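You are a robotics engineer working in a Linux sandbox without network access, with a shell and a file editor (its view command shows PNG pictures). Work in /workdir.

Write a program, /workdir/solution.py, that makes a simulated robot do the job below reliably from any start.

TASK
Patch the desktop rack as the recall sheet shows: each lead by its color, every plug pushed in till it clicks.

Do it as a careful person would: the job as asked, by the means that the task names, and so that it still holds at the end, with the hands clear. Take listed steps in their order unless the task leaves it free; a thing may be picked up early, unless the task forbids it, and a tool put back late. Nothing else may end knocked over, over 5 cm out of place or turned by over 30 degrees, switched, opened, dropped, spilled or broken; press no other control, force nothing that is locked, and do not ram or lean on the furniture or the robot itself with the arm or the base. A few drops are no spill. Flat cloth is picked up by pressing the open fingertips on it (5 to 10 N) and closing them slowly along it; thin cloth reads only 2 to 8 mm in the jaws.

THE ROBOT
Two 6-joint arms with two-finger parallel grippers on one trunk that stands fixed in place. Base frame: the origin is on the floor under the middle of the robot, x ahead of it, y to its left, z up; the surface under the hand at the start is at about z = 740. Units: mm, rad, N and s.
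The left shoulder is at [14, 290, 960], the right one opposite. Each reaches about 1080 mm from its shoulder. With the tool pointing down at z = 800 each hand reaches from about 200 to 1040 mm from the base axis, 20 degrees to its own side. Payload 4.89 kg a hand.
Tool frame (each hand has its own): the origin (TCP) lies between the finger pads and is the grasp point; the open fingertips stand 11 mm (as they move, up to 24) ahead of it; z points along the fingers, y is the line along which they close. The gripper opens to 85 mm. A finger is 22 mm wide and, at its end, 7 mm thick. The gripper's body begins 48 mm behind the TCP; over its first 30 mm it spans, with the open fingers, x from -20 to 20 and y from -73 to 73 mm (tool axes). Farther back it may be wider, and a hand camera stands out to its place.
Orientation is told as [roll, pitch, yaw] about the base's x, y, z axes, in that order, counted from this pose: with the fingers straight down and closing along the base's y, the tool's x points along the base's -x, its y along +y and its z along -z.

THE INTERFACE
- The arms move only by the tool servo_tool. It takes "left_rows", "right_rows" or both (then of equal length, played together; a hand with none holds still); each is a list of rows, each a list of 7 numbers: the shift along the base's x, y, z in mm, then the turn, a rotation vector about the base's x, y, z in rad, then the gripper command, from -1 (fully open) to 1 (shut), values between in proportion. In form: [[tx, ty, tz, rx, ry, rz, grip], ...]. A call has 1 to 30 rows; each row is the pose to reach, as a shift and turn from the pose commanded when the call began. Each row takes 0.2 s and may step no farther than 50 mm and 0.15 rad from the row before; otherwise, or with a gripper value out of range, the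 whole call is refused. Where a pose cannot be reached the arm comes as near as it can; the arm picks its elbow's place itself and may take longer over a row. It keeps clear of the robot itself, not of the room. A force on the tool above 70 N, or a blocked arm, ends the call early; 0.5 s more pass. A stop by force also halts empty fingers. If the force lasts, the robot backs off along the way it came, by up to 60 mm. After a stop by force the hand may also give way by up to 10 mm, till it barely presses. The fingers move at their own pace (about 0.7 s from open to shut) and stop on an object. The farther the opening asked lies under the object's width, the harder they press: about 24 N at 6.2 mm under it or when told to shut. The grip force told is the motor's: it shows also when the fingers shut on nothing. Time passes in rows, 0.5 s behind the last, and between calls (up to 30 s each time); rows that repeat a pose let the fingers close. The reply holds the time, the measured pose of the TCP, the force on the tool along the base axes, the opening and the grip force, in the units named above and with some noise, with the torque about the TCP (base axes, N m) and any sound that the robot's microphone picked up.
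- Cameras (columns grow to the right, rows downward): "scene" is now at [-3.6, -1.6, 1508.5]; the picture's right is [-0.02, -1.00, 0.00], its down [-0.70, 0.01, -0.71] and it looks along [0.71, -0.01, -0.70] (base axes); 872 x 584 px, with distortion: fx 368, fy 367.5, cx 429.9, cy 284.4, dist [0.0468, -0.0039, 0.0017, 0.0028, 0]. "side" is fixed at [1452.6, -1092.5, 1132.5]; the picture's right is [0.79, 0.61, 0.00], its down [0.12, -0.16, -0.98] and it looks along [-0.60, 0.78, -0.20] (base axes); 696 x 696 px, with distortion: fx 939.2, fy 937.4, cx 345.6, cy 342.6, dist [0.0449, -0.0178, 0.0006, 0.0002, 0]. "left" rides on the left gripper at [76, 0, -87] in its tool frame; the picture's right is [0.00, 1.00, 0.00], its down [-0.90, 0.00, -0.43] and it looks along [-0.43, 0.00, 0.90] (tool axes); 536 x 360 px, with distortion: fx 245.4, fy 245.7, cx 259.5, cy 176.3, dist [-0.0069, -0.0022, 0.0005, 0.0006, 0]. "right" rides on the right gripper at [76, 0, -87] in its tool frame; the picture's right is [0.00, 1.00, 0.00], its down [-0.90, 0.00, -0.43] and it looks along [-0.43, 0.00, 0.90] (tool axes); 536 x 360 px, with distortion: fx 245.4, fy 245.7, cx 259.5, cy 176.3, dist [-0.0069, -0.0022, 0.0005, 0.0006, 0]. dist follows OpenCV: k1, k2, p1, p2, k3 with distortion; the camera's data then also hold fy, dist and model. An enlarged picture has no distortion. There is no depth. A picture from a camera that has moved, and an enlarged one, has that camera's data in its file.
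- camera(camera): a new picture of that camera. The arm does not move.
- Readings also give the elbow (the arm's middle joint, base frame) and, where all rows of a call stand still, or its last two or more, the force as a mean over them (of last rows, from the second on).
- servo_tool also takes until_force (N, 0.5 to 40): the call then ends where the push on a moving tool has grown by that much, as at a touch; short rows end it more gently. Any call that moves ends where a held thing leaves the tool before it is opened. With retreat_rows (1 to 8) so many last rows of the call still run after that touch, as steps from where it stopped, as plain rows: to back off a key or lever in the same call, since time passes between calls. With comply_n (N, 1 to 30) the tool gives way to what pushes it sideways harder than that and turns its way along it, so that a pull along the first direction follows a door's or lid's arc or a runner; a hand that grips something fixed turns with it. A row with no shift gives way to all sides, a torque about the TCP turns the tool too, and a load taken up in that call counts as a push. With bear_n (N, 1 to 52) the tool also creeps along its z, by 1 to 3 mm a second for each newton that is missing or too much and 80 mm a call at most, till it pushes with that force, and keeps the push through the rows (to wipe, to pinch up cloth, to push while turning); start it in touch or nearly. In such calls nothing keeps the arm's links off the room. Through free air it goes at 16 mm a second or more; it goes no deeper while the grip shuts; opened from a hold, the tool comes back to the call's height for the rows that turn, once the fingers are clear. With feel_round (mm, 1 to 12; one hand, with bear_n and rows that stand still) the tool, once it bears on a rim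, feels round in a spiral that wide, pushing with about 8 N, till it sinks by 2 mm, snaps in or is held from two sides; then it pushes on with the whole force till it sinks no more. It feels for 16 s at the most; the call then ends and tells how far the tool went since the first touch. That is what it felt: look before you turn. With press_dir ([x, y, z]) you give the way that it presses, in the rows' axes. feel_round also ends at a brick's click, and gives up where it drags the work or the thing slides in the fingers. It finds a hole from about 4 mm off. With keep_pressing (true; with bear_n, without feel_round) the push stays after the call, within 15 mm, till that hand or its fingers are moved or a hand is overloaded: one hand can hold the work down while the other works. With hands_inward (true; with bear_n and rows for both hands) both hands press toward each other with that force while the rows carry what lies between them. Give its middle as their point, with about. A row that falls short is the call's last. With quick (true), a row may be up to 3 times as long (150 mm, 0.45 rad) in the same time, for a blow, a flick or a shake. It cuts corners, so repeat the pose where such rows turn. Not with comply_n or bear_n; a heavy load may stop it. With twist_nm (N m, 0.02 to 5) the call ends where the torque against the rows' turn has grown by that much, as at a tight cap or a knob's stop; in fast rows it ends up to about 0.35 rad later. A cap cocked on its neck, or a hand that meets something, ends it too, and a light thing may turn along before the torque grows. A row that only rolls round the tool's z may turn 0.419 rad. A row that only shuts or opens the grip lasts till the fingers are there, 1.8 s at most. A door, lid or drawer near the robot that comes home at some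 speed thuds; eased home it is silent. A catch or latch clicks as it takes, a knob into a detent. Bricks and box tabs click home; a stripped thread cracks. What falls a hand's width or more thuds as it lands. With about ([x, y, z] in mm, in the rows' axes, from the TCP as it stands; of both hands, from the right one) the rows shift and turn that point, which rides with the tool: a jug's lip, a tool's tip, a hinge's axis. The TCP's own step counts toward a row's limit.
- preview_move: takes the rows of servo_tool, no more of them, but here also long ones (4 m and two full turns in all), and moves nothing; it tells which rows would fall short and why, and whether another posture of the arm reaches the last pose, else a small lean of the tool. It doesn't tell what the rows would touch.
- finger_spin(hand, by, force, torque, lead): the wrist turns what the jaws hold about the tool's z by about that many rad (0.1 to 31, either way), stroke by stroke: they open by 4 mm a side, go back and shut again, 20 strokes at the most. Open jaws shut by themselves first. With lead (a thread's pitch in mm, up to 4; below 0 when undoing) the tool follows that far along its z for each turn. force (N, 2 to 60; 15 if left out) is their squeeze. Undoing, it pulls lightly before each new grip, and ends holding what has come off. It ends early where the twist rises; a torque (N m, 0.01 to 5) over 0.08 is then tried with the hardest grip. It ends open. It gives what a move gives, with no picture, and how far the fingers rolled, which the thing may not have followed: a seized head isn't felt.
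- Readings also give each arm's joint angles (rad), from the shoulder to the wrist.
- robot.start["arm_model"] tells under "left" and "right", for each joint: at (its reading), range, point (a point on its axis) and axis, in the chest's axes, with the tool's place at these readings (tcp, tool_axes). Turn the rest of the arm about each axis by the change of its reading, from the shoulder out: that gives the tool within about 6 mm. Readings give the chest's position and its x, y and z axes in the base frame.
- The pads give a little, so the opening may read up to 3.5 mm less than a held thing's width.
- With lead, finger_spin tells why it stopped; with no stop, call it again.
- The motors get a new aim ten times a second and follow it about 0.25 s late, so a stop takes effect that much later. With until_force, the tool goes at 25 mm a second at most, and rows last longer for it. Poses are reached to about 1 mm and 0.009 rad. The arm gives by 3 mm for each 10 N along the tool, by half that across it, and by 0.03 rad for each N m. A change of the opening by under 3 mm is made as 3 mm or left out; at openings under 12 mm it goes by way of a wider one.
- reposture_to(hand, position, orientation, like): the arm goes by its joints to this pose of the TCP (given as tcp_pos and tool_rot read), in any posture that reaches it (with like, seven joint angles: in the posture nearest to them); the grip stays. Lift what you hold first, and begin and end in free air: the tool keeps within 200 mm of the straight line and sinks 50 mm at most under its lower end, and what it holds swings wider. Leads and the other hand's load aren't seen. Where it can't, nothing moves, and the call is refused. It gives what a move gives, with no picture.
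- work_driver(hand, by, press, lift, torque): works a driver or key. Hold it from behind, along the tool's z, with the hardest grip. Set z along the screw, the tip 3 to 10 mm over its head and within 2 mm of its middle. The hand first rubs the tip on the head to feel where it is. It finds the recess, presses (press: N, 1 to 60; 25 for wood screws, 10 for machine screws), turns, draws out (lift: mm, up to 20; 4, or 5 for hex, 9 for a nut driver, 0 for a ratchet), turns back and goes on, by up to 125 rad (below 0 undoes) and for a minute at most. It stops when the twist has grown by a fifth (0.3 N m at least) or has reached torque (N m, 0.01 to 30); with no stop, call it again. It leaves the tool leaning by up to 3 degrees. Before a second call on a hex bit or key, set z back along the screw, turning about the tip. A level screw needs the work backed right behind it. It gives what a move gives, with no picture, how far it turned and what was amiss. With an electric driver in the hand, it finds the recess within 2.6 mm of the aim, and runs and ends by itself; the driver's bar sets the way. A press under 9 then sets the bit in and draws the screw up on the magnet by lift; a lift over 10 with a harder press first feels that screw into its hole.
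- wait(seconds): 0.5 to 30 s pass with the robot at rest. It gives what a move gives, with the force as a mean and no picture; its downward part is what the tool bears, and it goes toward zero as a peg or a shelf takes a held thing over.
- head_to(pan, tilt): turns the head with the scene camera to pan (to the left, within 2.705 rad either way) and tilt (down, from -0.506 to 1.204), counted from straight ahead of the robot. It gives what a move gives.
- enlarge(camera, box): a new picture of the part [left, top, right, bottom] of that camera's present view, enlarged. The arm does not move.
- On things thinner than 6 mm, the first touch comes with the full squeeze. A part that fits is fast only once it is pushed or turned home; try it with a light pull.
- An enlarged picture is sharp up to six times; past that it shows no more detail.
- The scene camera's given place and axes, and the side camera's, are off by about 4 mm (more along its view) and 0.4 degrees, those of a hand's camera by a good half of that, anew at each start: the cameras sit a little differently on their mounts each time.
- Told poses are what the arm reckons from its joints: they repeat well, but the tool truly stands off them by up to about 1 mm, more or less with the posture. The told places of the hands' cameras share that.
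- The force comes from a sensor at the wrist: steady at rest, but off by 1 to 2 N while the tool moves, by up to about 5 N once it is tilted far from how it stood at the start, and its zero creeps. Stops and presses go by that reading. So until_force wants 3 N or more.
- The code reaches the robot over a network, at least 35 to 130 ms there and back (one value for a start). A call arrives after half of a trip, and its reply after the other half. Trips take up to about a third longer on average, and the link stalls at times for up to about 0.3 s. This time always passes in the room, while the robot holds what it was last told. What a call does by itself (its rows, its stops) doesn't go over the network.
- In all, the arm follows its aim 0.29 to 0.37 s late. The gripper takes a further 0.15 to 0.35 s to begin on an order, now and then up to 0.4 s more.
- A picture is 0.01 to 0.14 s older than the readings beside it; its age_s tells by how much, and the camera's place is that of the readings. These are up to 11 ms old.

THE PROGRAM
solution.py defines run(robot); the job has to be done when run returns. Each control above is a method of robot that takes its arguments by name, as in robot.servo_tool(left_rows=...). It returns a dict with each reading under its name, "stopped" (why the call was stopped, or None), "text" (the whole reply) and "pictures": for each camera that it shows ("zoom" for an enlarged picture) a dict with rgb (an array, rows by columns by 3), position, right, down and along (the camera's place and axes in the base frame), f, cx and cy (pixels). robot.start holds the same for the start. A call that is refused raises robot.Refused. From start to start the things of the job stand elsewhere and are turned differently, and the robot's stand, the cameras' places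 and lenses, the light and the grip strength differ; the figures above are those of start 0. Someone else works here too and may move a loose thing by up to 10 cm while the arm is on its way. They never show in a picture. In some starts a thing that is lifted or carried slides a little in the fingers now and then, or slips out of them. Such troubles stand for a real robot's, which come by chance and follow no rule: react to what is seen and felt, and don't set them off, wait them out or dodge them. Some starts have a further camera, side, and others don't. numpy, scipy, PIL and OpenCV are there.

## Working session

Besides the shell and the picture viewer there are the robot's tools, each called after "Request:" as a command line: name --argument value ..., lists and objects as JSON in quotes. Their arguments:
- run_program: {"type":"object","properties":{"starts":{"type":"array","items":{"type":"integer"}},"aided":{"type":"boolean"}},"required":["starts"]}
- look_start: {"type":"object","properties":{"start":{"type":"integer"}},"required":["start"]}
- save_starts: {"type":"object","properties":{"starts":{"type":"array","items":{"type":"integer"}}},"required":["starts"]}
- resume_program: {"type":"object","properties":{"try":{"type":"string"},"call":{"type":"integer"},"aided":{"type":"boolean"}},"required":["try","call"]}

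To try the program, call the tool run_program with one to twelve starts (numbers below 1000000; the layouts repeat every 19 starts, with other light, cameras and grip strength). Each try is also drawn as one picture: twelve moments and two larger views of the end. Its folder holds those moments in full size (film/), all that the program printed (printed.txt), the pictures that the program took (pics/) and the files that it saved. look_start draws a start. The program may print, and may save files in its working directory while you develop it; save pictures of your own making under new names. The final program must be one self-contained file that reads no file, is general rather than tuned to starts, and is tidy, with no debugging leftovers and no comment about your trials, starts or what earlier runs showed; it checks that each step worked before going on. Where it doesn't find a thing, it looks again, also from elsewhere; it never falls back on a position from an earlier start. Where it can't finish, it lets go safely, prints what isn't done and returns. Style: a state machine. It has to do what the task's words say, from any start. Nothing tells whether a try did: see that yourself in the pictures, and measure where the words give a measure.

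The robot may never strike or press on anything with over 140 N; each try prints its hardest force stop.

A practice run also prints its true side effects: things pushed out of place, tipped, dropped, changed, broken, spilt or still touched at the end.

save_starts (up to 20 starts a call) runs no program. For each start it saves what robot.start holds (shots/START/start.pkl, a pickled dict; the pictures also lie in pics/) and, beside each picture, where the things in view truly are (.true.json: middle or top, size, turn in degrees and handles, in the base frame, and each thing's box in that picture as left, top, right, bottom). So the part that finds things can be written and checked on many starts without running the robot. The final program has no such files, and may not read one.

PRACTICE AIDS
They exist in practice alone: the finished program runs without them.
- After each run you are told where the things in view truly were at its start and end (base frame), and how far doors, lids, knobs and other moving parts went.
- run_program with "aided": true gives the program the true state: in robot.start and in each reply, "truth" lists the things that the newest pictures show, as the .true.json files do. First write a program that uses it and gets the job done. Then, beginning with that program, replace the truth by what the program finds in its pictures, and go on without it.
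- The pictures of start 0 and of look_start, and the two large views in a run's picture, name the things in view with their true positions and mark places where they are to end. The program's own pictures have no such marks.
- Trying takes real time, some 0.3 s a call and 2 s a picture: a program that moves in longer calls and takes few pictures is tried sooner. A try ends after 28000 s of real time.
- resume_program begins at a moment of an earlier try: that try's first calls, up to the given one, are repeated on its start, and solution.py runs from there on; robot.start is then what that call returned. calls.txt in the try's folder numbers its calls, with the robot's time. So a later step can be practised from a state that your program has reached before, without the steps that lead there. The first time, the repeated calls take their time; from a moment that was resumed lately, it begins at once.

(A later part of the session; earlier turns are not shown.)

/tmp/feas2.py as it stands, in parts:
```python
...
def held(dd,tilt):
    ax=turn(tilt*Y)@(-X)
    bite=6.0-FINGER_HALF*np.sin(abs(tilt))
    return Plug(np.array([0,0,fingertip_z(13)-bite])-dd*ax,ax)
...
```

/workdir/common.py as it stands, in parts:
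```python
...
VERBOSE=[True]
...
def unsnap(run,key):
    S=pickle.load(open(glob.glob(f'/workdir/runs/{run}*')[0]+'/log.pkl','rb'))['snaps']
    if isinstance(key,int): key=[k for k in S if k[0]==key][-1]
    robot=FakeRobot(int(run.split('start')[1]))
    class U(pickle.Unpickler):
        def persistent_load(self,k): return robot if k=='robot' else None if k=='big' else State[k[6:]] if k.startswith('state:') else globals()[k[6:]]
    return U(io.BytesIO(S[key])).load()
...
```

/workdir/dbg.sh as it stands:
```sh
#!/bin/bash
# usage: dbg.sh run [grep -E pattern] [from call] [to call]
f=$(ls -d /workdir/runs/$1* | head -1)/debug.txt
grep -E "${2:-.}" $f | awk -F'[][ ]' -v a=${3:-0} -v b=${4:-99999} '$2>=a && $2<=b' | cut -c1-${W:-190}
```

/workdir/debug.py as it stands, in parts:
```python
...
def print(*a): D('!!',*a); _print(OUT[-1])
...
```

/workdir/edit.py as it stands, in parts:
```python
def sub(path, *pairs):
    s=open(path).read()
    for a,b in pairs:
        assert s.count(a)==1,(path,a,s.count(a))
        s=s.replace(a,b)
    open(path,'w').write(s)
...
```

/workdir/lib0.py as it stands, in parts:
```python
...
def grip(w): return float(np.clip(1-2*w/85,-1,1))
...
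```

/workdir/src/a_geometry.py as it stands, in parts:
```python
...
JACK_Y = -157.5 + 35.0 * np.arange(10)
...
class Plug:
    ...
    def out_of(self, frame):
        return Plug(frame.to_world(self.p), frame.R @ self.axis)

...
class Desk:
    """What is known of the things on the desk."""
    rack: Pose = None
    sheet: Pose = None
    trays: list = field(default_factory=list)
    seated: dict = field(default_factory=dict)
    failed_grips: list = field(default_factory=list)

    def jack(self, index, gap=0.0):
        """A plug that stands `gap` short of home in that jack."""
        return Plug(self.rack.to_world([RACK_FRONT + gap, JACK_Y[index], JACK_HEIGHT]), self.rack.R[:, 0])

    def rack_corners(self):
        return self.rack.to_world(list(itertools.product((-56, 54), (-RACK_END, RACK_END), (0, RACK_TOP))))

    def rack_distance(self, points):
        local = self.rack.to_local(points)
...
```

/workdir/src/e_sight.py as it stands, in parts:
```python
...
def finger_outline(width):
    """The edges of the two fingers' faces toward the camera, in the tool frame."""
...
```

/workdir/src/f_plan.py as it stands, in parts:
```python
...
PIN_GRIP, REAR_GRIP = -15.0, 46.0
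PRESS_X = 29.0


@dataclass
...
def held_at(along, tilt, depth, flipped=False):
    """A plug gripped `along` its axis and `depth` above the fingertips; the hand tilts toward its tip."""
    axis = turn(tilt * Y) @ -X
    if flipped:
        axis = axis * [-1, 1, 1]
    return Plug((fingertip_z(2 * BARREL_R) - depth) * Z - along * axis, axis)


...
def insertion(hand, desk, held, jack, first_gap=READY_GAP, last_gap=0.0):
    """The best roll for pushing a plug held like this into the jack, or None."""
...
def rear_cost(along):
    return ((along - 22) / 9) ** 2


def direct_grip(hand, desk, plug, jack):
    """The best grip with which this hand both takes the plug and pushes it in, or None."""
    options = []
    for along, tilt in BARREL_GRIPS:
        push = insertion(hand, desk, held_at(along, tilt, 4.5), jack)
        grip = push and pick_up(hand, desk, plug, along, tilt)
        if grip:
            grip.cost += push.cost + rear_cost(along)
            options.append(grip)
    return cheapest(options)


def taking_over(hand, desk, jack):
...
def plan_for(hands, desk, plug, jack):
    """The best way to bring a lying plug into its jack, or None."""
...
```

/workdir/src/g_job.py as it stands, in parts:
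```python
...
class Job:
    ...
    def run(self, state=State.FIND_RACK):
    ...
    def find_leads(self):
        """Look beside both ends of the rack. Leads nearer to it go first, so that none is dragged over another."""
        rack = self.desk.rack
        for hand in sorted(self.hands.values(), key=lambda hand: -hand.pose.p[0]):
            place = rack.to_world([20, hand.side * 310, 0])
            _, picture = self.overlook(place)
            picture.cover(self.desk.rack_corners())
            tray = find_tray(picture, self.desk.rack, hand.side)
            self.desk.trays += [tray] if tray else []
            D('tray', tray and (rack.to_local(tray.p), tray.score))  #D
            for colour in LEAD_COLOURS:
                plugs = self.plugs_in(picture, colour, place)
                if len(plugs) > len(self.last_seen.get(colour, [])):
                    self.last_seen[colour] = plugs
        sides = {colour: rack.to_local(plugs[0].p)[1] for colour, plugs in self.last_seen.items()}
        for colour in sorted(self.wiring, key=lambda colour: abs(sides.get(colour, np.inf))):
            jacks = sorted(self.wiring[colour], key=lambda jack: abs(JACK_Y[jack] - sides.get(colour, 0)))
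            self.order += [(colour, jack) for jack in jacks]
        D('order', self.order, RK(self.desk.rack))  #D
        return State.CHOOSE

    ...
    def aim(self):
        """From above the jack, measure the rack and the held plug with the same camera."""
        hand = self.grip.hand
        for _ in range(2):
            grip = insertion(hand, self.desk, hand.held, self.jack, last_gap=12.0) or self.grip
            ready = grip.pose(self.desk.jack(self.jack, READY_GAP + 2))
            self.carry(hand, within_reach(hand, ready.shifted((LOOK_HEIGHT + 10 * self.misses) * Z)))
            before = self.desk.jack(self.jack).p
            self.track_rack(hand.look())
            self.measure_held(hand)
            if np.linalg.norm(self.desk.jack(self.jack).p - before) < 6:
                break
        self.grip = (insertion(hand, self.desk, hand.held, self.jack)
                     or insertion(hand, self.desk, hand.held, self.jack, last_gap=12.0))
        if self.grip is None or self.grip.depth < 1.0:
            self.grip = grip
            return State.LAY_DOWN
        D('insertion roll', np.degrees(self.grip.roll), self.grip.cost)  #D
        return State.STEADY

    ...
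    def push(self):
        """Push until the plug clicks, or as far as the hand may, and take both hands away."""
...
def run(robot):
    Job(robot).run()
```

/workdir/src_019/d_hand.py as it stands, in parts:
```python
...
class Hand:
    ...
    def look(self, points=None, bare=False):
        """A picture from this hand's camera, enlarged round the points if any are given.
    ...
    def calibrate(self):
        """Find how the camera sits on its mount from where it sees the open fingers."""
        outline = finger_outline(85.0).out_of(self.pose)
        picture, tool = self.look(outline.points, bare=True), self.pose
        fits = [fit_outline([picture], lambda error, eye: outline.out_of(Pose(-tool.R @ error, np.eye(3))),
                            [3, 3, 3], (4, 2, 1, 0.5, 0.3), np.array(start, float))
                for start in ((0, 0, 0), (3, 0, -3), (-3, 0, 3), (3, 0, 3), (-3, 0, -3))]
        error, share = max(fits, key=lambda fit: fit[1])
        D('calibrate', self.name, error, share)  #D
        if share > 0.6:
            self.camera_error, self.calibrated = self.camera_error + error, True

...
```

```bash
cd /workdir && cat > t_tilt.py <<'E'
import re,glob,sys
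rows=[]
for f in sorted(g for a in sys.argv[1:] for g in glob.glob(f'/workdir/runs/{a}*/debug.txt')):
    L=open(f).read().split('\n'); st=None;ho=False
    for i,l in enumerate(L):
        m=re.search(r'== (\w+) (\w+) (\w+)',l)
        if m:
            if m[1]=='PICK': ho=False; first=True
            if m[1]=='HAND_OVER': ho=True
            st=m.groups()
        m=re.search(r' held <d (\S+) y \S+ depth (\S+) tilt (\S+) yaw \S+> was <d (\S+) y \S+ depth (\S+) tilt (\S+) ',l)
        if m and first:
            first=False
            v=list(map(float,m.groups()))
            if abs(v[5])>2.5 or abs(v[2]-v[5])>3: print(f.split('/')[-2],st[1],st[2],'HO' if ho else '  ','d',v[3],'tilt',v[5],'->',v[2],'depth',v[4],'->',v[1])
E
python3 t_tilt.py 017 018 019 020 | awk '{print}' | sort -k2,3 | head -150
```

```text
017_start23 blue 6    d 25.1 tilt 5.0 -> 5.1 depth 5.7 -> 4.6
018_start20 blue 6    d 25.9 tilt 5.0 -> 4.5 depth 4.4 -> 3.2
018_start24 blue 6    d 22.3 tilt 0.0 -> 4.4 depth 7.0 -> 5.9
018_start25 blue 6    d 26.1 tilt 4.9 -> 4.4 depth 5.9 -> 4.4
018_start27 blue 6    d 28.9 tilt 9.1 -> 8.9 depth 3.5 -> 2.8
018_start29 blue 6    d 29.0 tilt 8.9 -> 8.6 depth 4.6 -> 3.9
018_start37 blue 6    d 25.9 tilt 4.8 -> 4.2 depth 5.2 -> 4.9
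019_start44 blue 6    d 25.6 tilt 5.0 -> 4.8 depth 5.6 -> 4.3
019_start45 blue 6    d 25.3 tilt 4.9 -> 12.0 depth 5.9 -> 1.1
019_start48 blue 6    d 28.6 tilt 9.4 -> 9.5 depth 5.0 -> 4.3
019_start50 blue 6    d 31.8 tilt 9.1 -> 9.0 depth 3.4 -> 3.6
019_start55 blue 6    d 28.4 tilt 9.0 -> 9.1 depth 3.7 -> 3.3
019_start56 blue 6    d 25.8 tilt 4.8 -> 4.6 depth 4.1 -> 5.3
020_start65 blue 6    d 28.9 tilt 9.3 -> 9.3 depth 4.6 -> 4.5
020_start67 blue 6    d 29.0 tilt 9.1 -> 9.4 depth 5.1 -> 4.8
020_start69 blue 6    d 31.6 tilt 9.1 -> 9.1 depth 5.4 -> 2.8
020_start72 blue 6    d 25.0 tilt 5.0 -> 4.6 depth 5.9 -> 5.1
020_start74 blue 6    d 28.1 tilt 8.9 -> 8.6 depth 3.5 -> 3.4
020_start74 blue 6    d 29.3 tilt 9.1 -> 9.0 depth 4.3 -> 3.4
020_start75 blue 6    d 25.1 tilt 4.9 -> 5.2 depth 5.5 -> 4.4
020_start75 blue 6    d 25.4 tilt 5.1 -> 5.4 depth 3.3 -> 4.4
017_start23 blue 9    d 25.2 tilt 5.0 -> 4.6 depth 5.7 -> 4.4
018_start20 blue 9    d 26.4 tilt 5.1 -> 4.8 depth 4.9 -> 4.0
018_start27 blue 9    d 25.2 tilt 5.1 -> 4.8 depth 4.2 -> 3.3
018_start29 blue 9    d 26.0 tilt 5.2 -> 4.7 depth 4.8 -> 4.5
018_start37 blue 9    d 25.8 tilt 4.9 -> 4.4 depth 5.2 -> 4.2
019_start42 blue 9    d 25.0 tilt 4.8 -> 4.0 depth 5.7 -> 4.2
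019_start45 blue 9    d 21.6 tilt -0.0 -> -3.3 depth 2.8 -> 1.9
019_start46 blue 9    d 25.3 tilt 5.0 -> 4.6 depth 5.4 -> 5.2
019_start48 blue 9    d 25.7 tilt 5.0 -> 5.0 depth 6.0 -> 4.7
019_start50 blue 9    d 22.2 tilt 4.9 -> 4.8 depth 4.1 -> 3.8
019_start55 blue 9    d 25.9 tilt 5.0 -> 4.8 depth 4.9 -> 4.2
019_start56 blue 9    d 25.6 tilt 4.8 -> 4.6 depth 5.8 -> 5.3
020_start65 blue 9    d 25.1 tilt 5.0 -> 4.5 depth 5.0 -> 4.9
020_start65 blue 9    d 25.5 tilt 5.0 -> 5.3 depth 6.0 -> 4.9
020_start67 blue 9    d 25.4 tilt 5.0 -> 5.0 depth 5.9 -> 5.1
020_start69 blue 9    d 22.5 tilt 5.2 -> 5.4 depth 5.9 -> 4.3
020_start74 blue 9    d 25.2 tilt 4.8 -> 4.6 depth 4.6 -> 4.3
020_start74 blue 9    d 25.8 tilt 4.8 -> 4.6 depth 4.1 -> 4.3
020_start75 blue 9    d 26.0 tilt 5.1 -> 5.0 depth 5.8 -> 4.3
017_start23 green 2    d 32.1 tilt 16.0 -> 15.4 depth 1.1 -> 2.6
018_start27 green 2    d 28.0 tilt 9.2 -> 9.1 depth 3.4 -> 4.3
018_start29 green 2    d 31.6 tilt 12.9 -> 13.2 depth 2.5 -> 2.8
018_start30 green 2    d 25.3 tilt 5.2 -> 5.1 depth 4.2 -> 4.3
018_start37 green 2    d 31.4 tilt 15.9 -> 16.2 depth 3.6 -> 2.6
019_start42 green 2    d 32.5 tilt 16.0 -> 15.7 depth 1.9 -> 2.2
019_start43 green 2    d 22.3 tilt 0.2 -> -11.6 depth 8.5 -> 8.0
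019_start43 green 2    d 22.6 tilt -0.2 -> -4.8 depth 7.4 -> 5.4
019_start46 green 2    d 29.1 tilt 9.1 -> 8.8 depth 4.1 -> 4.3
019_start48 green 2    d 31.7 tilt 12.9 -> 12.1 depth 1.7 -> 3.3
019_start48 green 2    d 31.9 tilt 13.2 -> 13.1 depth 2.9 -> 3.1
019_start49 green 2    d 25.1 tilt 5.1 -> 4.9 depth 4.4 -> 4.5
019_start50 green 2    d 25.3 tilt 4.8 -> 4.5 depth 4.4 -> 4.7
019_start55 green 2    d 31.3 tilt 13.0 -> 12.8 depth 2.6 -> 2.9
019_start56 green 2    d 32.3 tilt 15.9 -> 15.4 depth 3.7 -> 3.1
020_start65 green 2    d 28.7 tilt 8.9 -> 8.1 depth 3.8 -> 4.5
020_start67 green 2    d 32.7 tilt 13.4 -> 13.1 depth 3.1 -> 3.1
020_start69 green 2    d 29.0 tilt 8.9 -> 8.3 depth 4.1 -> 4.6
020_start73 green 2    d 21.8 tilt -0.2 -> -3.7 depth 8.1 -> 8.2
020_start74 green 2    d 32.0 tilt 13.1 -> 13.1 depth 2.6 -> 3.6
020_start75 green 2    d 31.2 tilt 15.9 -> 15.9 depth 1.7 -> 1.9
017_start21 green 7    d 24.9 tilt 4.7 -> 0.4 depth 6.3 -> 6.0
017_start23 green 7 HO d 25.5 tilt 5.2 -> 4.2 depth 6.4 -> 6.3
018_start20 green 7    d 25.6 tilt 5.2 -> 1.7 depth 6.8 -> 5.7
018_start24 green 7    d 25.5 tilt 5.0 -> 3.2 depth 6.1 -> 5.6
018_start25 green 7    d 28.4 tilt 8.8 -> 8.4 depth 5.8 -> 5.7
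018_start26 green 7    d 25.7 tilt 4.9 -> 2.4 depth 6.3 -> 5.8
018_start27 green 7 HO d 28.5 tilt 9.4 -> 11.9 depth 6.5 -> 5.0
018_start29 green 7 HO d 29.0 tilt 9.3 -> 9.1 depth 6.9 -> 5.4
018_start33 green 7    d 22.3 tilt 0.0 -> -3.2 depth 7.7 -> 6.9
018_start37 green 7 HO d 25.8 tilt 5.0 -> 4.7 depth 6.9 -> 5.2
019_start42 green 7    d 25.6 tilt 13.1 -> 11.3 depth 0.5 -> -0.6
019_start42 green 7 HO d 25.4 tilt 4.9 -> 4.2 depth 7.2 -> 7.1
019_start44 green 7    d 28.8 tilt 8.9 -> 6.2 depth 5.1 -> 5.3
019_start45 green 7    d 25.6 tilt 4.8 -> 2.3 depth 6.5 -> 5.9
019_start45 green 7    d 27.8 tilt 8.9 -> 9.5 depth -0.8 -> -5.4
019_start46 green 7 HO d 28.8 tilt 8.7 -> 8.8 depth 6.9 -> 6.6
019_start47 green 7    d 22.0 tilt 0.1 -> -3.5 depth 8.0 -> 7.3
019_start50 green 7 HO d 32.6 tilt 13.4 -> 13.7 depth 5.8 -> 5.2
019_start55 green 7 HO d 28.9 tilt 9.1 -> 8.1 depth 6.4 -> 5.4
019_start56 green 7 HO d 25.9 tilt 5.1 -> 5.1 depth 6.8 -> 5.6
020_start62 green 7    d 25.4 tilt 4.9 -> -0.2 depth 7.0 -> 6.7
020_start62 green 7    d 25.4 tilt 4.9 -> 4.0 depth 5.9 -> 5.0
020_start64 green 7    d 25.4 tilt 4.9 -> 1.4 depth 7.1 -> 6.7
020_start67 green 7 HO d 28.8 tilt 9.5 -> 8.0 depth 6.4 -> 5.2
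020_start69 green 7 HO d 32.7 tilt 13.0 -> 11.7 depth 5.6 -> 5.7
020_start73 green 7    d 24.8 tilt 4.9 -> 0.2 depth 7.4 -> 7.2
020_start73 green 7    d 25.0 tilt 5.4 -> 0.6 depth 5.2 -> 7.6
020_start73 green 7    d 25.4 tilt 4.8 -> -0.1 depth 7.3 -> 7.4
020_start73 green 7    d 25.6 tilt 5.0 -> -0.6 depth 7.3 -> 6.0
020_start73 green 7    d 25.7 tilt 5.0 -> -0.0 depth 6.4 -> 6.2
020_start73 green 7    d 25.8 tilt 4.9 -> 0.5 depth 7.1 -> 7.4
020_start73 green 7    d 25.9 tilt 5.3 -> 0.5 depth 7.6 -> 7.9
020_start74 green 7 HO d 28.5 tilt 9.1 -> 10.0 depth 6.8 -> 4.7
020_start75 green 7 HO d 25.8 tilt 5.2 -> 4.6 depth 6.2 -> 5.8
017_start23 red 0    d 25.6 tilt 8.7 -> 8.1 depth 1.7 -> 2.3
018_start27 red 0    d 25.8 tilt 5.3 -> 5.8 depth 4.8 -> 4.7
018_start29 red 0    d 22.2 tilt 5.1 -> 5.0 depth 2.5 -> 2.4
018_start30 red 0    d 25.6 tilt 4.8 -> 4.6 depth 3.7 -> 3.1
018_start37 red 0    d 25.3 tilt 9.2 -> 8.9 depth 2.0 -> 2.0
019_start38 red 0    d 21.5 tilt 0.3 -> 4.4 depth 2.2 -> 4.8
019_start42 red 0    d 25.1 tilt 9.0 -> 8.4 depth 2.2 -> 2.1
019_start44 red 0    d 25.2 tilt 4.9 -> 3.3 depth 4.9 -> 4.3
019_start46 red 0    d 25.5 tilt 4.9 -> 5.0 depth 5.1 -> 4.6
019_start48 red 0    d 22.2 tilt 4.8 -> 5.2 depth 4.3 -> 4.2
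019_start49 red 0    d 25.8 tilt 4.7 -> 4.7 depth 3.6 -> 3.8
019_start50 red 0    d 25.5 tilt 5.0 -> 4.7 depth 3.4 -> 3.1
019_start50 red 0    d 25.7 tilt 5.0 -> 4.3 depth 4.2 -> 4.3
019_start55 red 0    d 23.3 tilt 5.2 -> 5.6 depth 3.9 -> 3.9
019_start56 red 0    d 22.5 tilt 4.9 -> 4.7 depth 1.9 -> 4.4
019_start56 red 0    d 26.0 tilt 8.9 -> 21.1 depth 0.7 -> 7.5
020_start61 red 0    d 25.2 tilt 9.0 -> 9.3 depth 3.7 -> 2.9
020_start65 red 0    d 25.4 tilt 5.0 -> 4.7 depth 4.0 -> 4.2
020_start67 red 0    d 22.1 tilt 5.0 -> 4.8 depth 3.2 -> 3.5
020_start69 red 0    d 25.6 tilt 4.6 -> 4.4 depth 4.9 -> 4.8
020_start69 red 0    d 25.8 tilt 5.0 -> 4.3 depth 3.0 -> 3.8
020_start74 red 0    d 24.4 tilt 4.8 -> 5.1 depth 1.5 -> 1.8
020_start75 red 0    d 25.6 tilt 8.9 -> 9.0 depth 2.2 -> 2.3
017_start23 red 3 HO d 31.7 tilt 4.8 -> 4.2 depth 6.3 -> 5.9
018_start27 red 3    d 28.7 tilt 8.9 -> 9.0 depth 5.1 -> 4.6
018_start29 red 3    d 31.7 tilt 9.0 -> 9.1 depth 2.6 -> 3.1
018_start30 red 3    d 25.9 tilt 4.9 -> 4.9 depth 5.3 -> 4.3
018_start32 red 3    d 25.1 tilt 4.8 -> 4.4 depth 3.9 -> 3.8
018_start37 red 3 HO d 29.4 tilt 5.2 -> 4.6 depth 6.6 -> 5.8
019_start38 red 3    d 21.6 tilt 0.0 -> -6.4 depth 8.2 -> 8.1
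019_start42 red 3 HO d 31.2 tilt 5.0 -> 4.0 depth 6.3 -> 5.2
019_start45 red 3 HO d 25.8 tilt 4.9 -> 4.5 depth 6.5 -> 5.6
019_start46 red 3    d 28.4 tilt 8.8 -> 8.8 depth 3.4 -> 4.2
019_start48 red 3    d 31.6 tilt 9.0 -> 9.2 depth 4.2 -> 4.2
019_start49 red 3    d 25.8 tilt 5.0 -> 5.4 depth 4.8 -> 4.5
019_start50 red 3    d 28.8 tilt 9.4 -> 8.6 depth 2.5 -> 2.4
019_start55 red 3    d 31.6 tilt 9.1 -> 9.1 depth 4.1 -> 3.8
019_start56 red 3 HO d 31.2 tilt 4.9 -> 4.4 depth 6.3 -> 6.0
020_start61 red 3 HO d 31.0 tilt 4.9 -> 3.6 depth 6.0 -> 4.7
020_start64 red 3 HO d 26.0 tilt 5.4 -> 5.1 depth 6.7 -> 5.7
020_start65 red 3    d 28.5 tilt 9.0 -> 8.5 depth 3.0 -> 4.5
020_start67 red 3    d 31.8 tilt 8.9 -> 8.8 depth 4.0 -> 4.2
020_start69 red 3    d 28.5 tilt 9.2 -> 9.3 depth 4.6 -> 4.7
020_start72 red 3    d 25.3 tilt 4.9 -> 4.7 depth 4.5 -> 4.3
020_start74 red 3    d 31.6 tilt 8.7 -> 8.9 depth 3.9 -> 4.6
020_start75 red 3 HO d 28.9 tilt 5.0 -> 4.4 depth 6.6 -> 6.1
017_start23 white 5    d 25.5 tilt 5.3 -> 5.5 depth 6.2 -> 3.8
018_start20 white 5    d 29.2 tilt 9.2 -> 10.3 depth 6.5 -> 3.7
018_start25 white 5    d 25.8 tilt 5.1 -> 5.3 depth 7.6 -> 4.8
018_start26 white 5    d 26.0 tilt 5.0 -> 4.8 depth 5.3 -> 3.9
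018_start27 white 5    d 28.6 tilt 8.9 -> 9.2 depth 6.5 -> 3.5
018_start29 white 5    d 28.7 tilt 8.7 -> 8.8 depth 5.1 -> 4.4
018_start30 white 5    d 25.2 tilt 4.7 -> 5.3 depth 7.9 -> 5.2
018_start37 white 5    d 25.3 tilt 5.0 -> 5.2 depth 7.3 -> 4.9
019_start38 white 5    d 25.1 tilt 5.1 -> 2.6 depth 3.8 -> 2.6
```

```bash
cd /workdir && ./dbg.sh 020_start61 '.' 425 463 | cut -c1-220; echo; ./dbg.sh 020_start67 '==|plan|spot|!!|put|closed|down' 255 440 | cut -c1-200
```

```text
[425 t1018 p89] offered <[936.2  41.  851.9] yaw -0.1 pitch -1.2> <d -17.7 y -1.65 depth 3.9 tilt 0.8 yaw -0.9> was <d -14.6 y -0.00 depth 7.5 tilt 0.1 yaw 0.0> 0.98
[432 t1028 p89] closed 12.7 24.6
[435 t1036 p89] == AIM yellow 4
[437 t1039 p90] track <[842.6 103.9 739.2] 0.36> shown 0.35 share 0.9
[438 t1039 p91] held <d 28.6 y 3.46 depth 5.2 tilt 3.9 yaw 1.2> was <d 28.9 y 0.00 depth 6.4 tilt 5.1 yaw -0.0> 0.86
[438 t1039 p91] insertion roll -33.0 2.02
[438 t1039 p91] !! INJECT lay 4
[438 t1039 p91] == LAY_DOWN yellow 4
[438 t1039 p91] put down None
[442 t1054 p91] == CHOOSE yellow 4
[442 t1054 p91] == FIND_PLUG yellow 4
[445 t1058 p92] calibrate left [-1.6 -1.8  0.8] 0.51
[446 t1058 p93] track <[842.6 103.4 737.6] 0.48> shown 0.53 share 0.96
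[446 t1058 p93]   spot yellow <[928.1  98.4 749.6] yaw -32.7 pitch -0.8> 0.63 0.96
[446 t1058 p93]   spot yellow <[1110.   129.7  750.7] yaw 83.6 pitch 1.5> 0.34 0.72
[446 t1058 p93]   spot yellow <[1109.   297.   750.1] yaw 88.1 pitch 5.6> 0.34 0.69
[446 t1058 p93] plan <[928.1  98.4 749.4] yaw -32.7 pitch -0.0> ('left', '<d 29.6 y 0.00 depth -1.3 tilt 20.0 yaw 0.0>', -15, 7.5) inf
[446 t1058 p93] == PICK yellow 4
[447 t1065 p93] !! PICK: there is no clear way for the left arm
[447 t1065 p93] == RECOVER yellow 4
[447 t1065 p93] == FIND_RACK yellow 4
[450 t1073 p94] rack <[836.2 100.9 740.6] 0.08> 0.83 0.96
[450 t1073 p94] == CHOOSE yellow 4
[450 t1073 p94] == FIND_PLUG yellow 4
[453 t1083 p95] calibrate left [ 5.9 -1.8 -9. ] 0.55
[454 t1083 p96] track <[842.9 103.9 737.6] 0.47> shown 0.52 share 0.97
[454 t1083 p96]   spot yellow <[928.5  98.9 749.3] yaw -33.0 pitch -0.5> 0.61 0.96
[454 t1083 p96]   spot yellow <[1009.7   -9.8  751.5] yaw 40.5 pitch 2.9> 0.39 0.63
[454 t1083 p96] plan <[928.5  98.9 749.2] yaw -33.0 pitch -0.0> ('left', '<d 29.6 y 0.00 depth -1.3 tilt 20.0 yaw 0.0>', -15, 7.5) inf
[454 t1083 p96] == PICK yellow 4
[455 t1090 p96] !! PICK: there is no clear way for the left arm
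[455 t1090 p96] == RECOVER yellow 4
[455 t1090 p96] == FIND_RACK yellow 4
[458 t1098 p97] rack <[836.5 100.7 740.6] 0.02> 0.82 0.98
[458 t1098 p97] == CHOOSE yellow 4
[458 t1098 p97] == FIND_PLUG yellow 4
[461 t1106 p98] calibrate left [-1.2 -1.8 -1.8] 0.53
[462 t1106 p99] track <[842.7 104.  737.7] 0.49> shown 0.51 share 0.97
[462 t1106 p99]   spot yellow <[928.2  99.1 749.6] yaw -33.2 pitch -0.4> 0.62 0.96
[462 t1106 p99]   spot yellow <[1113.7  146.3  750.1] yaw -97.4 pitch 0.6> 0.42 0.62
[462 t1106 p99]   spot yellow <[1018.6   -2.   750.4] yaw 29.9 pitch -0.4> 0.38 0.53
[462 t1106 p99] plan <[928.2  99.1 749.5] yaw -33.2 pitch -0.0> ('left', '<d 29.6 y 0.00 depth -1.3 tilt 20.0 yaw 0.0>', -15, 7.4) inf
[462 t1106 p99] == PICK yellow 4
[463 t1113 p99] !! PICK: there is no clear way for the left arm
[463 t1113 p99] == RECOVER yellow 4
[463 t1113 p99] == FINISH yellow 4
[463 t1113 p99] !! Not done: white in jack 6, yellow in jack 5, blue in jack 10, blue in jack 7, green in jack 3, green in jack 8

[256 t571 p36] closed 12.7 27.0
[259 t579 p36] == AIM yellow 4
[262 t581 p38] !! INJECT lay 5
[262 t581 p38] == LAY_DOWN yellow 4
[262 t581 p38] put down None
[266 t596 p38] == FIND_RACK yellow 4
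[269 t606 p39] == CHOOSE yellow 4
[269 t606 p39] == FIND_PLUG yellow 4
[272 t614 p40]   spot yellow <[931.6  39.4 749.4] yaw -33.8 pitch -2.2> 0.59 0.9
[272 t614 p40]   spot yellow <[1014.2  -73.2  752.3] yaw 49.3 pitch -1.1> 0.3 0.63
[272 t614 p40]   spot yellow <[1059.6  -76.2  752.9] yaw 121.9 pitch -5.7> 0.29 0.51
[272 t614 p40]   spot yellow <[1051.3  -50.4  750.7] yaw -163.3 pitch -1.6> 0.23 0.59
[272 t614 p40] plan <[931.6  39.4 748.8] yaw -33.8 pitch -0.0> ('left', '<d 21.6 y 0.00 depth -1.3 tilt 20.0 yaw 0.0>', -15, 8.4) inf
[272 t614 p40] == PICK yellow 4
[276 t628 p41]   spot yellow <[932.   40.3 747.3] yaw -35.3 pitch -2.0> 0.56 0.93
[276 t628 p41]   spot yellow <[932.   40.2 747. ] yaw -35.2 pitch -1.7> None 0.93
[276 t628 p41] plan <[932.   40.3 746.8] yaw -35.3 pitch -0.0> ('left', '<d 29.6 y 0.00 depth -1.3 tilt 20.0 yaw 0.0>', -15, 8.9) inf
[283 t644 p41] down False [-0.3 -0.6 -1.8] tips z 738.2 rim 161.23
[284 t646 p41] closed 12.7 26.5
[286 t651 p41] == LAY_DOWN yellow 4
[286 t651 p41] put down <[951.2 129.6 751. ] yaw -40.6 pitch 0.0>
[290 t666 p41] == CHOOSE yellow 4
[290 t666 p41] == FIND_PLUG yellow 4
[294 t675 p42]   spot yellow <[1009.5  -68.1  749.5] yaw 50.4 pitch 2.5> 0.26 0.54
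[294 t675 p42]   spot yellow <[1019.9  -57.4  750.3] yaw 50.1 pitch 3.8> 0.25 0.54
[296 t678 p43]   spot yellow <[1061.3  -24.5  748.9] yaw -154.7 pitch 7.3> 0.23 0.53
[296 t678 p43]   spot yellow <[1007.6  -71.1  751. ] yaw 48.3 pitch -3.1> 0.21 0.6
[296 t678 p43]   spot yellow <[1017.6  -62.5  750. ] yaw 49.3 pitch -0.7> 0.21 0.55
[298 t681 p44]   spot yellow <[1046.4  -42.8  751.6] yaw -157.2 pitch -0.9> 0.24 0.54
[301 t692 p45]   spot yellow <[1113.9   37.5  750.1] yaw -82.0 pitch 0.9> 0.56 0.65
[301 t692 p45]   spot yellow <[968.7  91.2 750.5] yaw -59.7 pitch 1.4> 0.51 0.93
[301 t692 p45]   spot yellow <[1114.9   50.5  749.4] yaw 85.3 pitch 3.5> 0.37 0.69
[301 t692 p45] plan <[1114.8   50.4  750.3] yaw 85.3 pitch 0.0> None
[301 t692 p45] plan <[968.7  91.2 750.9] yaw -59.7 pitch 0.0> ('left', '<d 12.9 y 0.00 depth 2.6 tilt 20.0 yaw 0.0>', 0, 2.8) inf
[301 t692 p45] == PICK yellow 4
[305 t712 p46]   spot yellow <[971.4  92.9 751.4] yaw -59.6 pitch 1.3> None 0.5
[305 t712 p46] !! PICK: the yellow plug is not where it was seen
[305 t712 p46] == RECOVER yellow 4
[305 t712 p46] == FIND_RACK yellow 4
[308 t729 p47] == CHOOSE yellow 4
[308 t729 p47] == FIND_PLUG yellow 4
[311 t738 p48]   spot yellow <[1004.9  -67.8  751. ] yaw 46.3 pitch 1.3> 0.24 0.52
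[311 t738 p48]   spot yellow <[1016.7  -55.9  752.4] yaw 46.4 pitch 2.4> 0.22 0.54
[313 t741 p49]   spot yellow <[1046.4  -43.4  751.5] yaw -156.9 pitch -4.1> 0.21 0.62
[315 t744 p50]   spot yellow <[1009.1  -71.   750.5] yaw 52.6 pitch 0.4> 0.26 0.57
[315 t744 p50]   spot yellow <[1062.6  -24.6  750.2] yaw -153.9 pitch 2.7> 0.24 0.53
[315 t744 p50]   spot yellow <[1127.1  178.7  750.9] yaw -86.7 pitch 4.0> 0.19 0.51
[318 t754 p51]   spot yellow <[969.6  90.8 749.7] yaw -62.6 pitch 4.0> 0.55 0.87
[318 t754 p51]   spot yellow <[1115.4  -57.1  748.9] yaw -81.8 pitch 0.9> 0.41 0.67
[318 t754 p51]   spot yellow <[1112.6  -10.6  751.2] yaw 84.1 pitch 2.8> 0.38 0.65
[318 t754 p51] plan <[969.6  90.9 750.8] yaw -62.6 pitch 0.0> ('left', '<d -14.5 y 0.00 depth 1.3 tilt 20.0 yaw 0.0>', -5, 3.2) inf
[326 t778 p54]   spot yellow <[1024.5   -5.5  748.1] yaw -64.9 pitch 10.1> 0.22 0.59
[334 t798 p57] == PICK yellow 4
[339 t813 p58]   spot yellow <[969.5  96.  748.1] yaw -58.8 pitch -3.4> 0.57 0.86
[339 t813 p58]   spot yellow <[970.4  94.2 746.5] yaw -58.8 pitch -2.9> None 0.67
[339 t813 p58] plan <[969.5  96.  747.1] yaw -58.8 pitch -0.0> ('left', '<d 12.9 y 0.00 depth 2.6 tilt 20.0 yaw 0.0>', 0, 2.7) inf
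[346 t826 p58] down True [-0.2  0.2 13.3] tips z 754.33 rim 151.84
[350 t831 p58] closed 0.0 21.6
[352 t835 p58] !! PICK: the jaws did not close on the plug
[352 t835 p58] == RECOVER yellow 4
[352 t835 p58] == FIND_RACK yellow 4
[355 t844 p59] == CHOOSE yellow 4
[355 t844 p59] == FIND_PLUG yellow 4
[358 t854 p60]   spot yellow <[1015.2  -59.1  752.4] yaw 44.4 pitch 2.6> 0.32 0.67
[358 t854 p60]   spot yellow <[1003.6  -68.6  751.9] yaw 46.5 pitch 2.4> 0.26 0.56
[360 t856 p61]   spot yellow <[1016.6  -58.   749.3] yaw 36.2 pitch 2.3> 0.36 0.68
[360 t856 p61] plan <[1016.6  -58.   750. ] yaw 36.2 pitch 0.0> ('right', '<d -15.1 y 0.00 depth -0.1 tilt 30.0 yaw 0.0>', 5, 4.8) ('left', '<d 29.0 y 0.00 depth 6.5 tilt 9.0 yaw 0.0>', -21,
[360 t856 p61] == PICK yellow 4
[364 t880 p62]   spot yellow <[1013.7  -56.4  752. ] yaw 29.0 pitch -1.1> None 0.33
[364 t880 p62] !! PICK: the yellow plug is not where it was seen
[364 t880 p62] == RECOVER yellow 4
[364 t880 p62] == FIND_RACK yellow 4
[367 t896 p63] == CHOOSE yellow 4
[367 t896 p63] == FIND_PLUG yellow 4
[369 t900 p64]   spot yellow <[969.7  87.9 751.8] yaw -51.9 pitch -7.7> 0.63 0.88
[369 t900 p64]   spot yellow <[1112.5  162.8  750.8] yaw -77.1 pitch -3.0> 0.4 0.65
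[369 t900 p64]   spot yellow <[1112.2   63.8  751.5] yaw -78.1 pitch -2.1> 0.36 0.68
[369 t900 p64]   spot yellow <[1116.2 -123.3  748.3] yaw 94.5 pitch 10.5> 0.33 0.56
[369 t900 p64] plan <[1112.2   63.8  750.9] yaw -78.1 pitch -0.0> None
[369 t900 p64] plan <[969.7  87.9 751.8] yaw -51.9 pitch -7.7> ('left', '<d -14.1 y 0.00 depth 2.6 tilt 20.0 yaw 0.0>', 0, 3.2) inf
[371 t909 p65]   spot yellow <[969.5  86.6 751.9] yaw -56.9 pitch -2.2> 0.64 0.86
[371 t909 p65]   spot yellow <[1114.2   81.6  749.3] yaw -84.4 pitch 3.1> 0.41 0.66
[371 t909 p65]   spot yellow <[1113.9   99.2  749.8] yaw -84.5 pitch 3.4> 0.41 0.7
[371 t909 p65]   spot yellow <[1113.3  114.6  750. ] yaw -80.3 pitch -0.9> 0.36 0.7
[371 t909 p65] plan <[969.5  86.6 751.2] yaw -56.9 pitch -0.0> ('left', '<d -14.5 y 0.00 depth 1.3 tilt 20.0 yaw 0.0>', -5, 2.8) inf
[371 t909 p65] plan <[1113.9   99.2  750.7] yaw -84.5 pitch 0.0> None
[374 t925 p66]   spot yellow <[1016.4  -59.4  751.2] yaw 40.5 pitch 0.1> 0.34 0.66
[374 t925 p66]   spot yellow <[1002.1   22.5  750.5] yaw 109.6 pitch -2.9> 0.25 0.54
[377 t934 p67]   spot yellow <[1067.7  -60.4  748.5] yaw 139.1 pitch 5.0> 0.34 0.53
[379 t937 p68]   spot yellow <[1066.7  -64.1  749.4] yaw 129.4 pitch 1.5> 0.4 0.53
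[382 t945 p69]   spot yellow <[1023.6  -53.3  750.8] yaw 40.1 pitch -0.0> 0.34 0.52
[390 t962 p72]   spot yellow <[1152.   436.3  749.2] yaw 82.7 pitch 1.7> 0.25 0.61
[392 t964 p73] == PICK yellow 4
[393 t967 p73] !! PICK: there is no clear way for the left arm
[393 t967 p73] == RECOVER yellow 4
[393 t967 p73] == FIND_RACK yellow 4
[396 t973 p74] == CHOOSE yellow 4
[396 t973 p74] == FIND_PLUG yellow 4
[398 t978 p75]   spot yellow <[971.4  88.6 749.8] yaw -55.9 pitch -3.1> 0.63 0.83
[398 t978 p75]   spot yellow <[1112.4  132.6  753.8] yaw 83.8 pitch -5.4> 0.38 0.57
[398 t978 p75] plan <[971.3  88.6 749. ] yaw -55.9 pitch -0.0> ('left', '<d -14.5 y 0.00 depth 1.3 tilt 20.0 yaw 0.0>', -5, 2.8) inf
[400 t984 p76]   spot yellow <[970.2  86.5 751.1] yaw -59.0 pitch 0.3> 0.64 0.91
[400 t984 p76]   spot yellow <[1112.6   83.9  750.7] yaw 79.5 pitch -1.2> 0.41 0.67
[400 t984 p76]   spot yellow <[1111.5  160.8  751.4] yaw -78.4 pitch -1.4> 0.41 0.64
[400 t984 p76]   spot yellow <[1111.1  -45.4  752.6] yaw 83.2 pitch 2.2> 0.39 0.62
[400 t984 p76] plan <[970.2  86.5 751.2] yaw -59.0 pitch 0.0> ('left', '<d -14.5 y 0.00 depth 1.3 tilt 20.0 yaw 0.0>', -5, 2.9) inf
[403 t998 p77]   spot yellow <[1017.3  -58.1  749.2] yaw 36.1 pitch 1.1> 0.33 0.56
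[406 t1008 p78]   spot yellow <[1069.1  -62.9  749.4] yaw 137.3 pitch 3.1> 0.33 0.56
[408 t1010 p79]   spot yellow <[1065.2  -62.5  749.9] yaw 124.1 pitch -3.2> 0.37 0.52
[411 t1018 p80]   spot yellow <[1025.2  -54.9  749.2] yaw 48.4 pitch 5.9> 0.3 0.52
[411 t1018 p80]   spot yellow <[1001.8   24.7  750.3] yaw 109.6 pitch -1.0> 0.14 0.51
[419 t1036 p83]   spot yellow <[1145.9  468.9  749.6] yaw -84.2 pitch 3.1> 0.14 0.53
[421 t1038 p84] == PICK yellow 4
[424 t1046 p85]   spot yellow <[971.5  91.8 748.8] yaw -59.1 pitch -3.9> 0.58 0.91
[424 t1046 p85]   spot yellow <[971.4  91.5 745.5] yaw -58.8 pitch 1.0> None 0.91
[424 t1046 p85] plan <[971.5  91.9 747.8] yaw -59.1 pitch -0.0> ('left', '<d -14.5 y 0.00 depth 1.3 tilt 20.0 yaw 0.0>', -5, 2.9) inf
[429 t1059 p85] down False [ 0.5  0.6 -1.1] tips z 740.4 rim 134.37
[432 t1068 p85] closed 1.9 7.5
[434 t1072 p85] !! PICK: the jaws did not close on the plug
[434 t1072 p85] == RECOVER yellow 4
[434 t1072 p85] == FIND_RACK yellow 4
[437 t1082 p86] == CHOOSE yellow 4
[437 t1082 p86] == FIND_PLUG blue 9
[440 t1090 p87]   spot blue <[842.6 444.3 750.2] yaw -0.3 pitch -1.1> 0.75 0.93
[440 t1090 p87]   spot blue <[842.1 404.4 750.1] yaw -0.5 pitch -1.1> 0.7 0.9
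[440 t1090 p87]   spot blue <[914.9 396.8 748.5] yaw 170.5 pitch 5.5> 0.12 0.54
[440 t1090 p87] plan <[842.1 404.4 749.7] yaw -0.5 pitch -0.0> ('left', '<d 25.4 y 0.00 depth 4.9 tilt 5.0 yaw 0.0>', 0, 0.3) 0.33
[440 t1090 p87] == PICK blue 9
```

```bash
cd /workdir && cat edit.py t_cal3.py; grep -h "calibrate" runs/01[789]*/debug.txt runs/020*/debug.txt | awk '{print $NF}' | sort | uniq -c
```

```text
def sub(path, *pairs):
    s=open(path).read()
    for a,b in pairs:
        assert s.count(a)==1,(path,a,s.count(a))
        s=s.replace(a,b)
    open(path,'w').write(s)
def between(path, a, b, new):
    s=open(path).read()
    assert s.count(a)==1,(a,s.count(a))
    i=s.index(a); j=s.index(b,i+1) if b else len(s)
    open(path,'w').write(s[:i]+new+s[j:])
from common import *
from multiprocessing import Pool
C=pickle.load(open('view/calpics.pkl','rb'))
for _,e,*_ in C: e['data']['rgb']=cv2.imdecode(e['data']['jpg'],1)[...,::-1]
def one(k):
    run,e,err,share=C[k]
    if share<0.6: err=np.array([2.2,-4.5,-4.5]) if '61' in run else np.array([-1,-4,-.6])
    rng=np.random.default_rng(k); want=rng.uniform(-1,1,3)*[8,8,10]
    tool=Pose(e['p'],e['R']); outline=finger_outline(85.0).out_of(tool); pic=Picture(e['data'],tool.R@(err-want)); res=[]
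    for grid in ((-4,0,4),(-6,-2,2,6),(-6,-3,0,3,6)):
        t0=time.time()
        fits=[fit_outline([pic], lambda error, eye: outline.out_of(Pose(-tool.R @ error, np.eye(3))),[3,3,3],(4,2,1,0.5,0.3),np.array(s,float)) for s in itertools.product(grid,repeat=3)]
        best=max(fits,key=lambda f:f[1]); wrong=max([f[1] for f in fits if np.abs(f[0]-want).max()>1.5],default=0)
        res.append((np.abs(best[0]-want).max(),best[1],sum(np.abs(f[0]-want).max()<1 for f in fits),wrong,time.time()-t0))
    return res
if __name__=='__main__':
    R=np.array(Pool(2).map(one,range(len(C))))
    np.set_printoptions(precision=2)
    for g in range(3):
        r=R[:,g]; print(g,'fail',(r[:,0]>1).sum(),'worst err',np.sort(r[:,0])[-4:],'least share',np.sort(r[:,1])[:4],'hits',np.sort(r[:,2])[:6],'wrong share',np.sort(r[:,3])[-4:],'t',r[:,4].mean())
      1 0.45
      1 0.47
      3 0.51
      1 0.52
      2 0.53
      2 0.54
      2 0.55
      1 0.57
      1 0.79
      2 0.82
      1 0.84
      3 0.85
      2 0.86
      6 0.87
      5 0.88
      2 0.9
      2 0.92
      3 0.93
      1 0.94
      4 0.95
     28 0.96
     11 0.97
```

```bash
cd /workdir
python3 - <<'E'
from edit import *
sub('src/d_hand.py',
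('''        outline = finger_outline(85.0).out_of(self.pose)
        picture, tool = self.look(outline.points, bare=True), self.pose
''','''        tool = self.pose
        outline = finger_outline(85.0).out_of(tool)
        picture = self.look(np.vstack([outline.points + aside * tool.R[:, 1] for aside in (-6, 6)]), bare=True)
'''),
('for start in ((0, 0, 0), (3, 0, -3), (-3, 0, 3), (3, 0, 3), (-3, 0, -3))]','for start in itertools.product((-6, -2, 2, 6), repeat=3)]'),
('if share > 0.6:','if share > 0.74:'))
sub('src/a_geometry.py',
('''    failed_grips: list = field(default_factory=list)
''','''    failed_grips: list = field(default_factory=list)
    sag: np.ndarray = field(default_factory=lambda: np.zeros(len(JACK_Y)))
'''))
sub('src/f_plan.py',
('''PRESS_X = 29.0
''','''PRESS_X = 29.0
SAG = np.radians(5.0)
'''),
('''    """The best grip with which this hand both takes the plug and pushes it in, or None."""
''','''    """The best grip with which this hand both takes the plug and pushes it in, or None.

    It should still reach the jack when the cable has turned the plug in the jaws by the sag expected."""
'''),
('''            grip.cost += push.cost + rear_cost(along)
            options.append(grip)
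''','''            grip.cost += push.cost + rear_cost(along)
            if desk.sag[jack] and not insertion(hand, desk, held_at(along, tilt - desk.sag[jack], 4.5), jack):
                grip.cost += 4 * desk.sag[jack] / SAG
            options.append(grip)
'''))
sub('src/g_job.py',
('''            self.order += [(colour, jack) for jack in jacks]
''','''            self.order += [(colour, jack) for jack in jacks]
            self.desk.sag[jacks[1]] = SAG * (np.ptp(JACK_Y[jacks]) > 150)
'''),
('''        if self.grip is None or self.grip.depth < 1.0:
''','''        self.desk.sag[self.jack] += SAG * (self.grip is None)
        if self.grip is None or self.grip.depth < 1.0:
'''))
E
cat > t_sag.py <<'E'
from common import *
from multiprocessing import Pool
VERBOSE[0]=False
def desc(plan): return plan and ([(g.hand.name,round(g.along),round(np.degrees(np.arcsin(g.held.axis[2]))),round(np.degrees(g.roll))) for g in (plan.first,plan.second) if g],round(float(plan.cost),1))
def one(run):
    S=pickle.load(open(f'runs/{run}/log.pkl','rb'))['snaps']
    for key in S:
        if key[1]!='PICK': continue
        job,_=unsnap(run,key)
        if job.jack!=7: continue
        job.desk.sag=np.zeros(10); out=[]
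        for k in (0,1,2):
            job.desk.sag[7]=k*SAG; out.append(desc(plan_for(job.hands,job.desk,job.plug,7)))
        s=int(run.split('start')[1]); return s%19,run,out
if __name__=='__main__':
    runs=[r.split('/')[-1] for r in sorted(glob.glob('runs/01[789]_*')+glob.glob('runs/020_*'))]
    for r in sorted(x for x in Pool(2).map(one,runs) if x): print(*r)
E
nproc; timeout 550 python3 t_sag.py
```

```text
2
0 019_start38 [([('right', 22, 0, 0)], 0.1), ([('right', 22, 0, 0)], 0.1), ([('right', 22, 0, 0)], 0.1)]
1 018_start20 [([('right', 25, 5, 0)], 0.9), ([('right', 25, 5, 0)], 0.9), ([('right', 28, 9, 0)], 1.0)]
2 017_start21 [([('right', 25, 5, 0)], 0.4), ([('right', 25, 5, 0)], 0.4), ([('right', 25, 5, 0)], 0.4)]
3 018_start41 [([('right', 22, 0, 0)], 0.2), ([('right', 22, 0, 0)], 0.2), ([('right', 22, 0, 0)], 0.2)]
4 017_start23 [([('right', -15, 6, 0), ('left', 25, 5, -8)], 4.0), ([('right', -15, 6, 0), ('left', 25, 5, -8)], 4.0), ([('right', -15, 6, 0), ('left', 25, 5, -8)], 4.0)]
4 019_start42 [([('right', -15, 6, 0), ('left', 25, 5, -8)], 4.2), ([('right', -15, 6, 0), ('left', 25, 5, -8)], 4.2), ([('right', -15, 6, 0), ('left', 25, 5, -8)], 4.2)]
5 018_start24 [([('right', 25, 5, 0)], 0.6), ([('right', 25, 5, 0)], 0.6), ([('right', 25, 5, 0)], 0.6)]
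5 019_start43 [([('left', 31, 0, 0)], 1.2), ([('left', 31, 0, 0)], 1.2), ([('left', 31, 0, 0)], 1.2)]
5 020_start62 [([('right', 25, 5, 0)], 0.5), ([('right', 25, 5, 0)], 0.5), ([('right', 25, 5, 0)], 0.5)]
6 018_start25 [([('right', 28, 9, 0)], 2.6), ([('right', 28, 9, 0)], 2.6), ([('right', 28, 13, 0)], 3.1)]
6 019_start44 [([('right', 28, 9, 0)], 2.9), ([('right', 28, 9, 0)], 2.9), ([('right', 31, 13, 0)], 3.4)]
7 018_start26 [([('right', 25, 5, 0)], 0.6), ([('right', 25, 5, 0)], 0.6), ([('right', 25, 5, 0)], 0.6)]
7 019_start45 [([('right', 25, 5, 0)], 0.6), ([('right', 25, 5, 0)], 0.6), ([('right', 25, 5, 0)], 0.6)]
7 020_start64 [([('right', 25, 5, 0)], 0.6), ([('right', 25, 5, 0)], 0.6), ([('right', 25, 5, 0)], 0.6)]
8 018_start27 [([('right', -15, 0, 0), ('left', 28, 9, -15)], 5.0), ([('right', -15, 0, 0), ('left', 28, 9, -15)], 5.0), ([('right', -15, 0, 0), ('left', 28, 9, -15)], 5.0)]
8 019_start46 [([('right', -15, 0, 0), ('left', 28, 9, -15)], 5.1), ([('right', -15, 0, 0), ('left', 28, 9, -15)], 5.1), ([('right', -15, 0, 0), ('left', 28, 9, -15)], 5.1)]
8 020_start65 [([('right', -15, 0, 0), ('left', 28, 9, -15)], 5.1), ([('right', -15, 0, 0), ('left', 28, 9, -15)], 5.1), ([('right', -15, 0, 0), ('left', 28, 9, -15)], 5.1)]
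9 018_start28 [([('right', 22, 0, 0)], 0.2), ([('right', 22, 0, 0)], 0.2), ([('right', 22, 0, 0)], 0.2)]
9 019_start47 [([('right', 22, 0, 0)], 0.2), ([('right', 22, 0, 0)], 0.2), ([('right', 22, 0, 0)], 0.2)]
10 018_start29 [([('right', -15, 0, 0), ('left', 28, 9, -8)], 4.7), ([('right', -15, 0, 0), ('left', 28, 9, -8)], 4.7), ([('right', -15, 0, 0), ('left', 28, 9, -8)], 4.7)]
10 020_start67 [([('right', -15, 0, 0), ('left', 28, 9, -8)], 4.5), ([('right', -15, 0, 0), ('left', 28, 9, -8)], 4.5), ([('right', -15, 0, 0), ('left', 28, 9, -8)], 4.5)]
11 018_start30 [([('right', -15, 0, 0), ('left', 22, 0, -8)], 3.4), ([('right', -15, 0, 0), ('left', 22, 0, -8)], 3.4), ([('right', -15, 0, 0), ('left', 22, 0, -8)], 3.4)]
11 019_start49 [([('right', -15, 0, 0), ('left', 22, 0, -8)], 3.4), ([('right', -15, 0, 0), ('left', 22, 0, -8)], 3.4), ([('right', -15, 0, 0), ('left', 22, 0, -8)], 3.4)]
12 019_start50 [([('right', -15, 0, 0), ('left', 31, 13, -15)], 6.2), ([('right', -15, 0, 0), ('left', 31, 13, -15)], 6.2), ([('right', -15, 0, 0), ('left', 31, 13, -15)], 6.2)]
12 020_start69 [([('right', -15, 0, 0), ('left', 31, 13, -15)], 6.3), ([('right', -15, 0, 0), ('left', 31, 13, -15)], 6.3), ([('right', -15, 0, 0), ('left', 31, 13, -15)], 6.3)]
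13 018_start32 [([('right', -15, 0, 0), ('left', 22, 0, 0)], 3.2), ([('right', -15, 0, 0), ('left', 22, 0, 0)], 3.2), ([('right', -15, 0, 0), ('left', 22, 0, 0)], 3.2)]
14 018_start33 [([('right', 22, 0, 0)], 0.0), ([('right', 22, 0, 0)], 0.0), ([('right', 22, 0, 0)], 0.0)]
15 020_start72 [([('right', -15, 0, 0), ('left', 22, 0, -8)], 3.3), ([('right', -15, 0, 0), ('left', 22, 0, -8)], 3.3), ([('right', -15, 0, 0), ('left', 22, 0, -8)], 3.3)]
16 020_start73 [([('right', 25, 5, 0)], 2.4), ([('right', 25, 5, 0)], 2.4), ([('right', 28, 9, 0)], 2.7)]
17 019_start55 [([('right', -15, 0, 0), ('left', 28, 9, -8)], 4.5), ([('right', -15, 0, 0), ('left', 28, 9, -8)], 4.5), ([('right', -15, 0, 0), ('left', 28, 9, -8)], 4.5)]
17 020_start74 [([('right', -15, 0, 0), ('left', 28, 9, -8)], 4.5), ([('right', -15, 0, 0), ('left', 28, 9, -8)], 4.5), ([('right', -15, 0, 0), ('left', 28, 9, -8)], 4.5)]
18 018_start37 [([('right', -15, 6, 0), ('left', 25, 5, -8)], 4.1), ([('right', -15, 6, 0), ('left', 25, 5, -8)], 4.1), ([('right', -15, 6, 0), ('left', 25, 5, -8)], 4.1)]
18 019_start56 [([('right', -15, 6, 0), ('left', 25, 5, -8)], 4.1), ([('right', -15, 6, 0), ('left', 25, 5, -8)], 4.1), ([('right', -15, 6, 0), ('left', 25, 5, -8)], 4.1)]
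18 020_start75 [([('right', -15, 6, 0), ('left', 25, 5, -8)], 4.2), ([('right', -15, 6, 0), ('left', 25, 5, -8)], 4.2), ([('right', -15, 6, 0), ('left', 25, 5, -8)], 4.2)]
```

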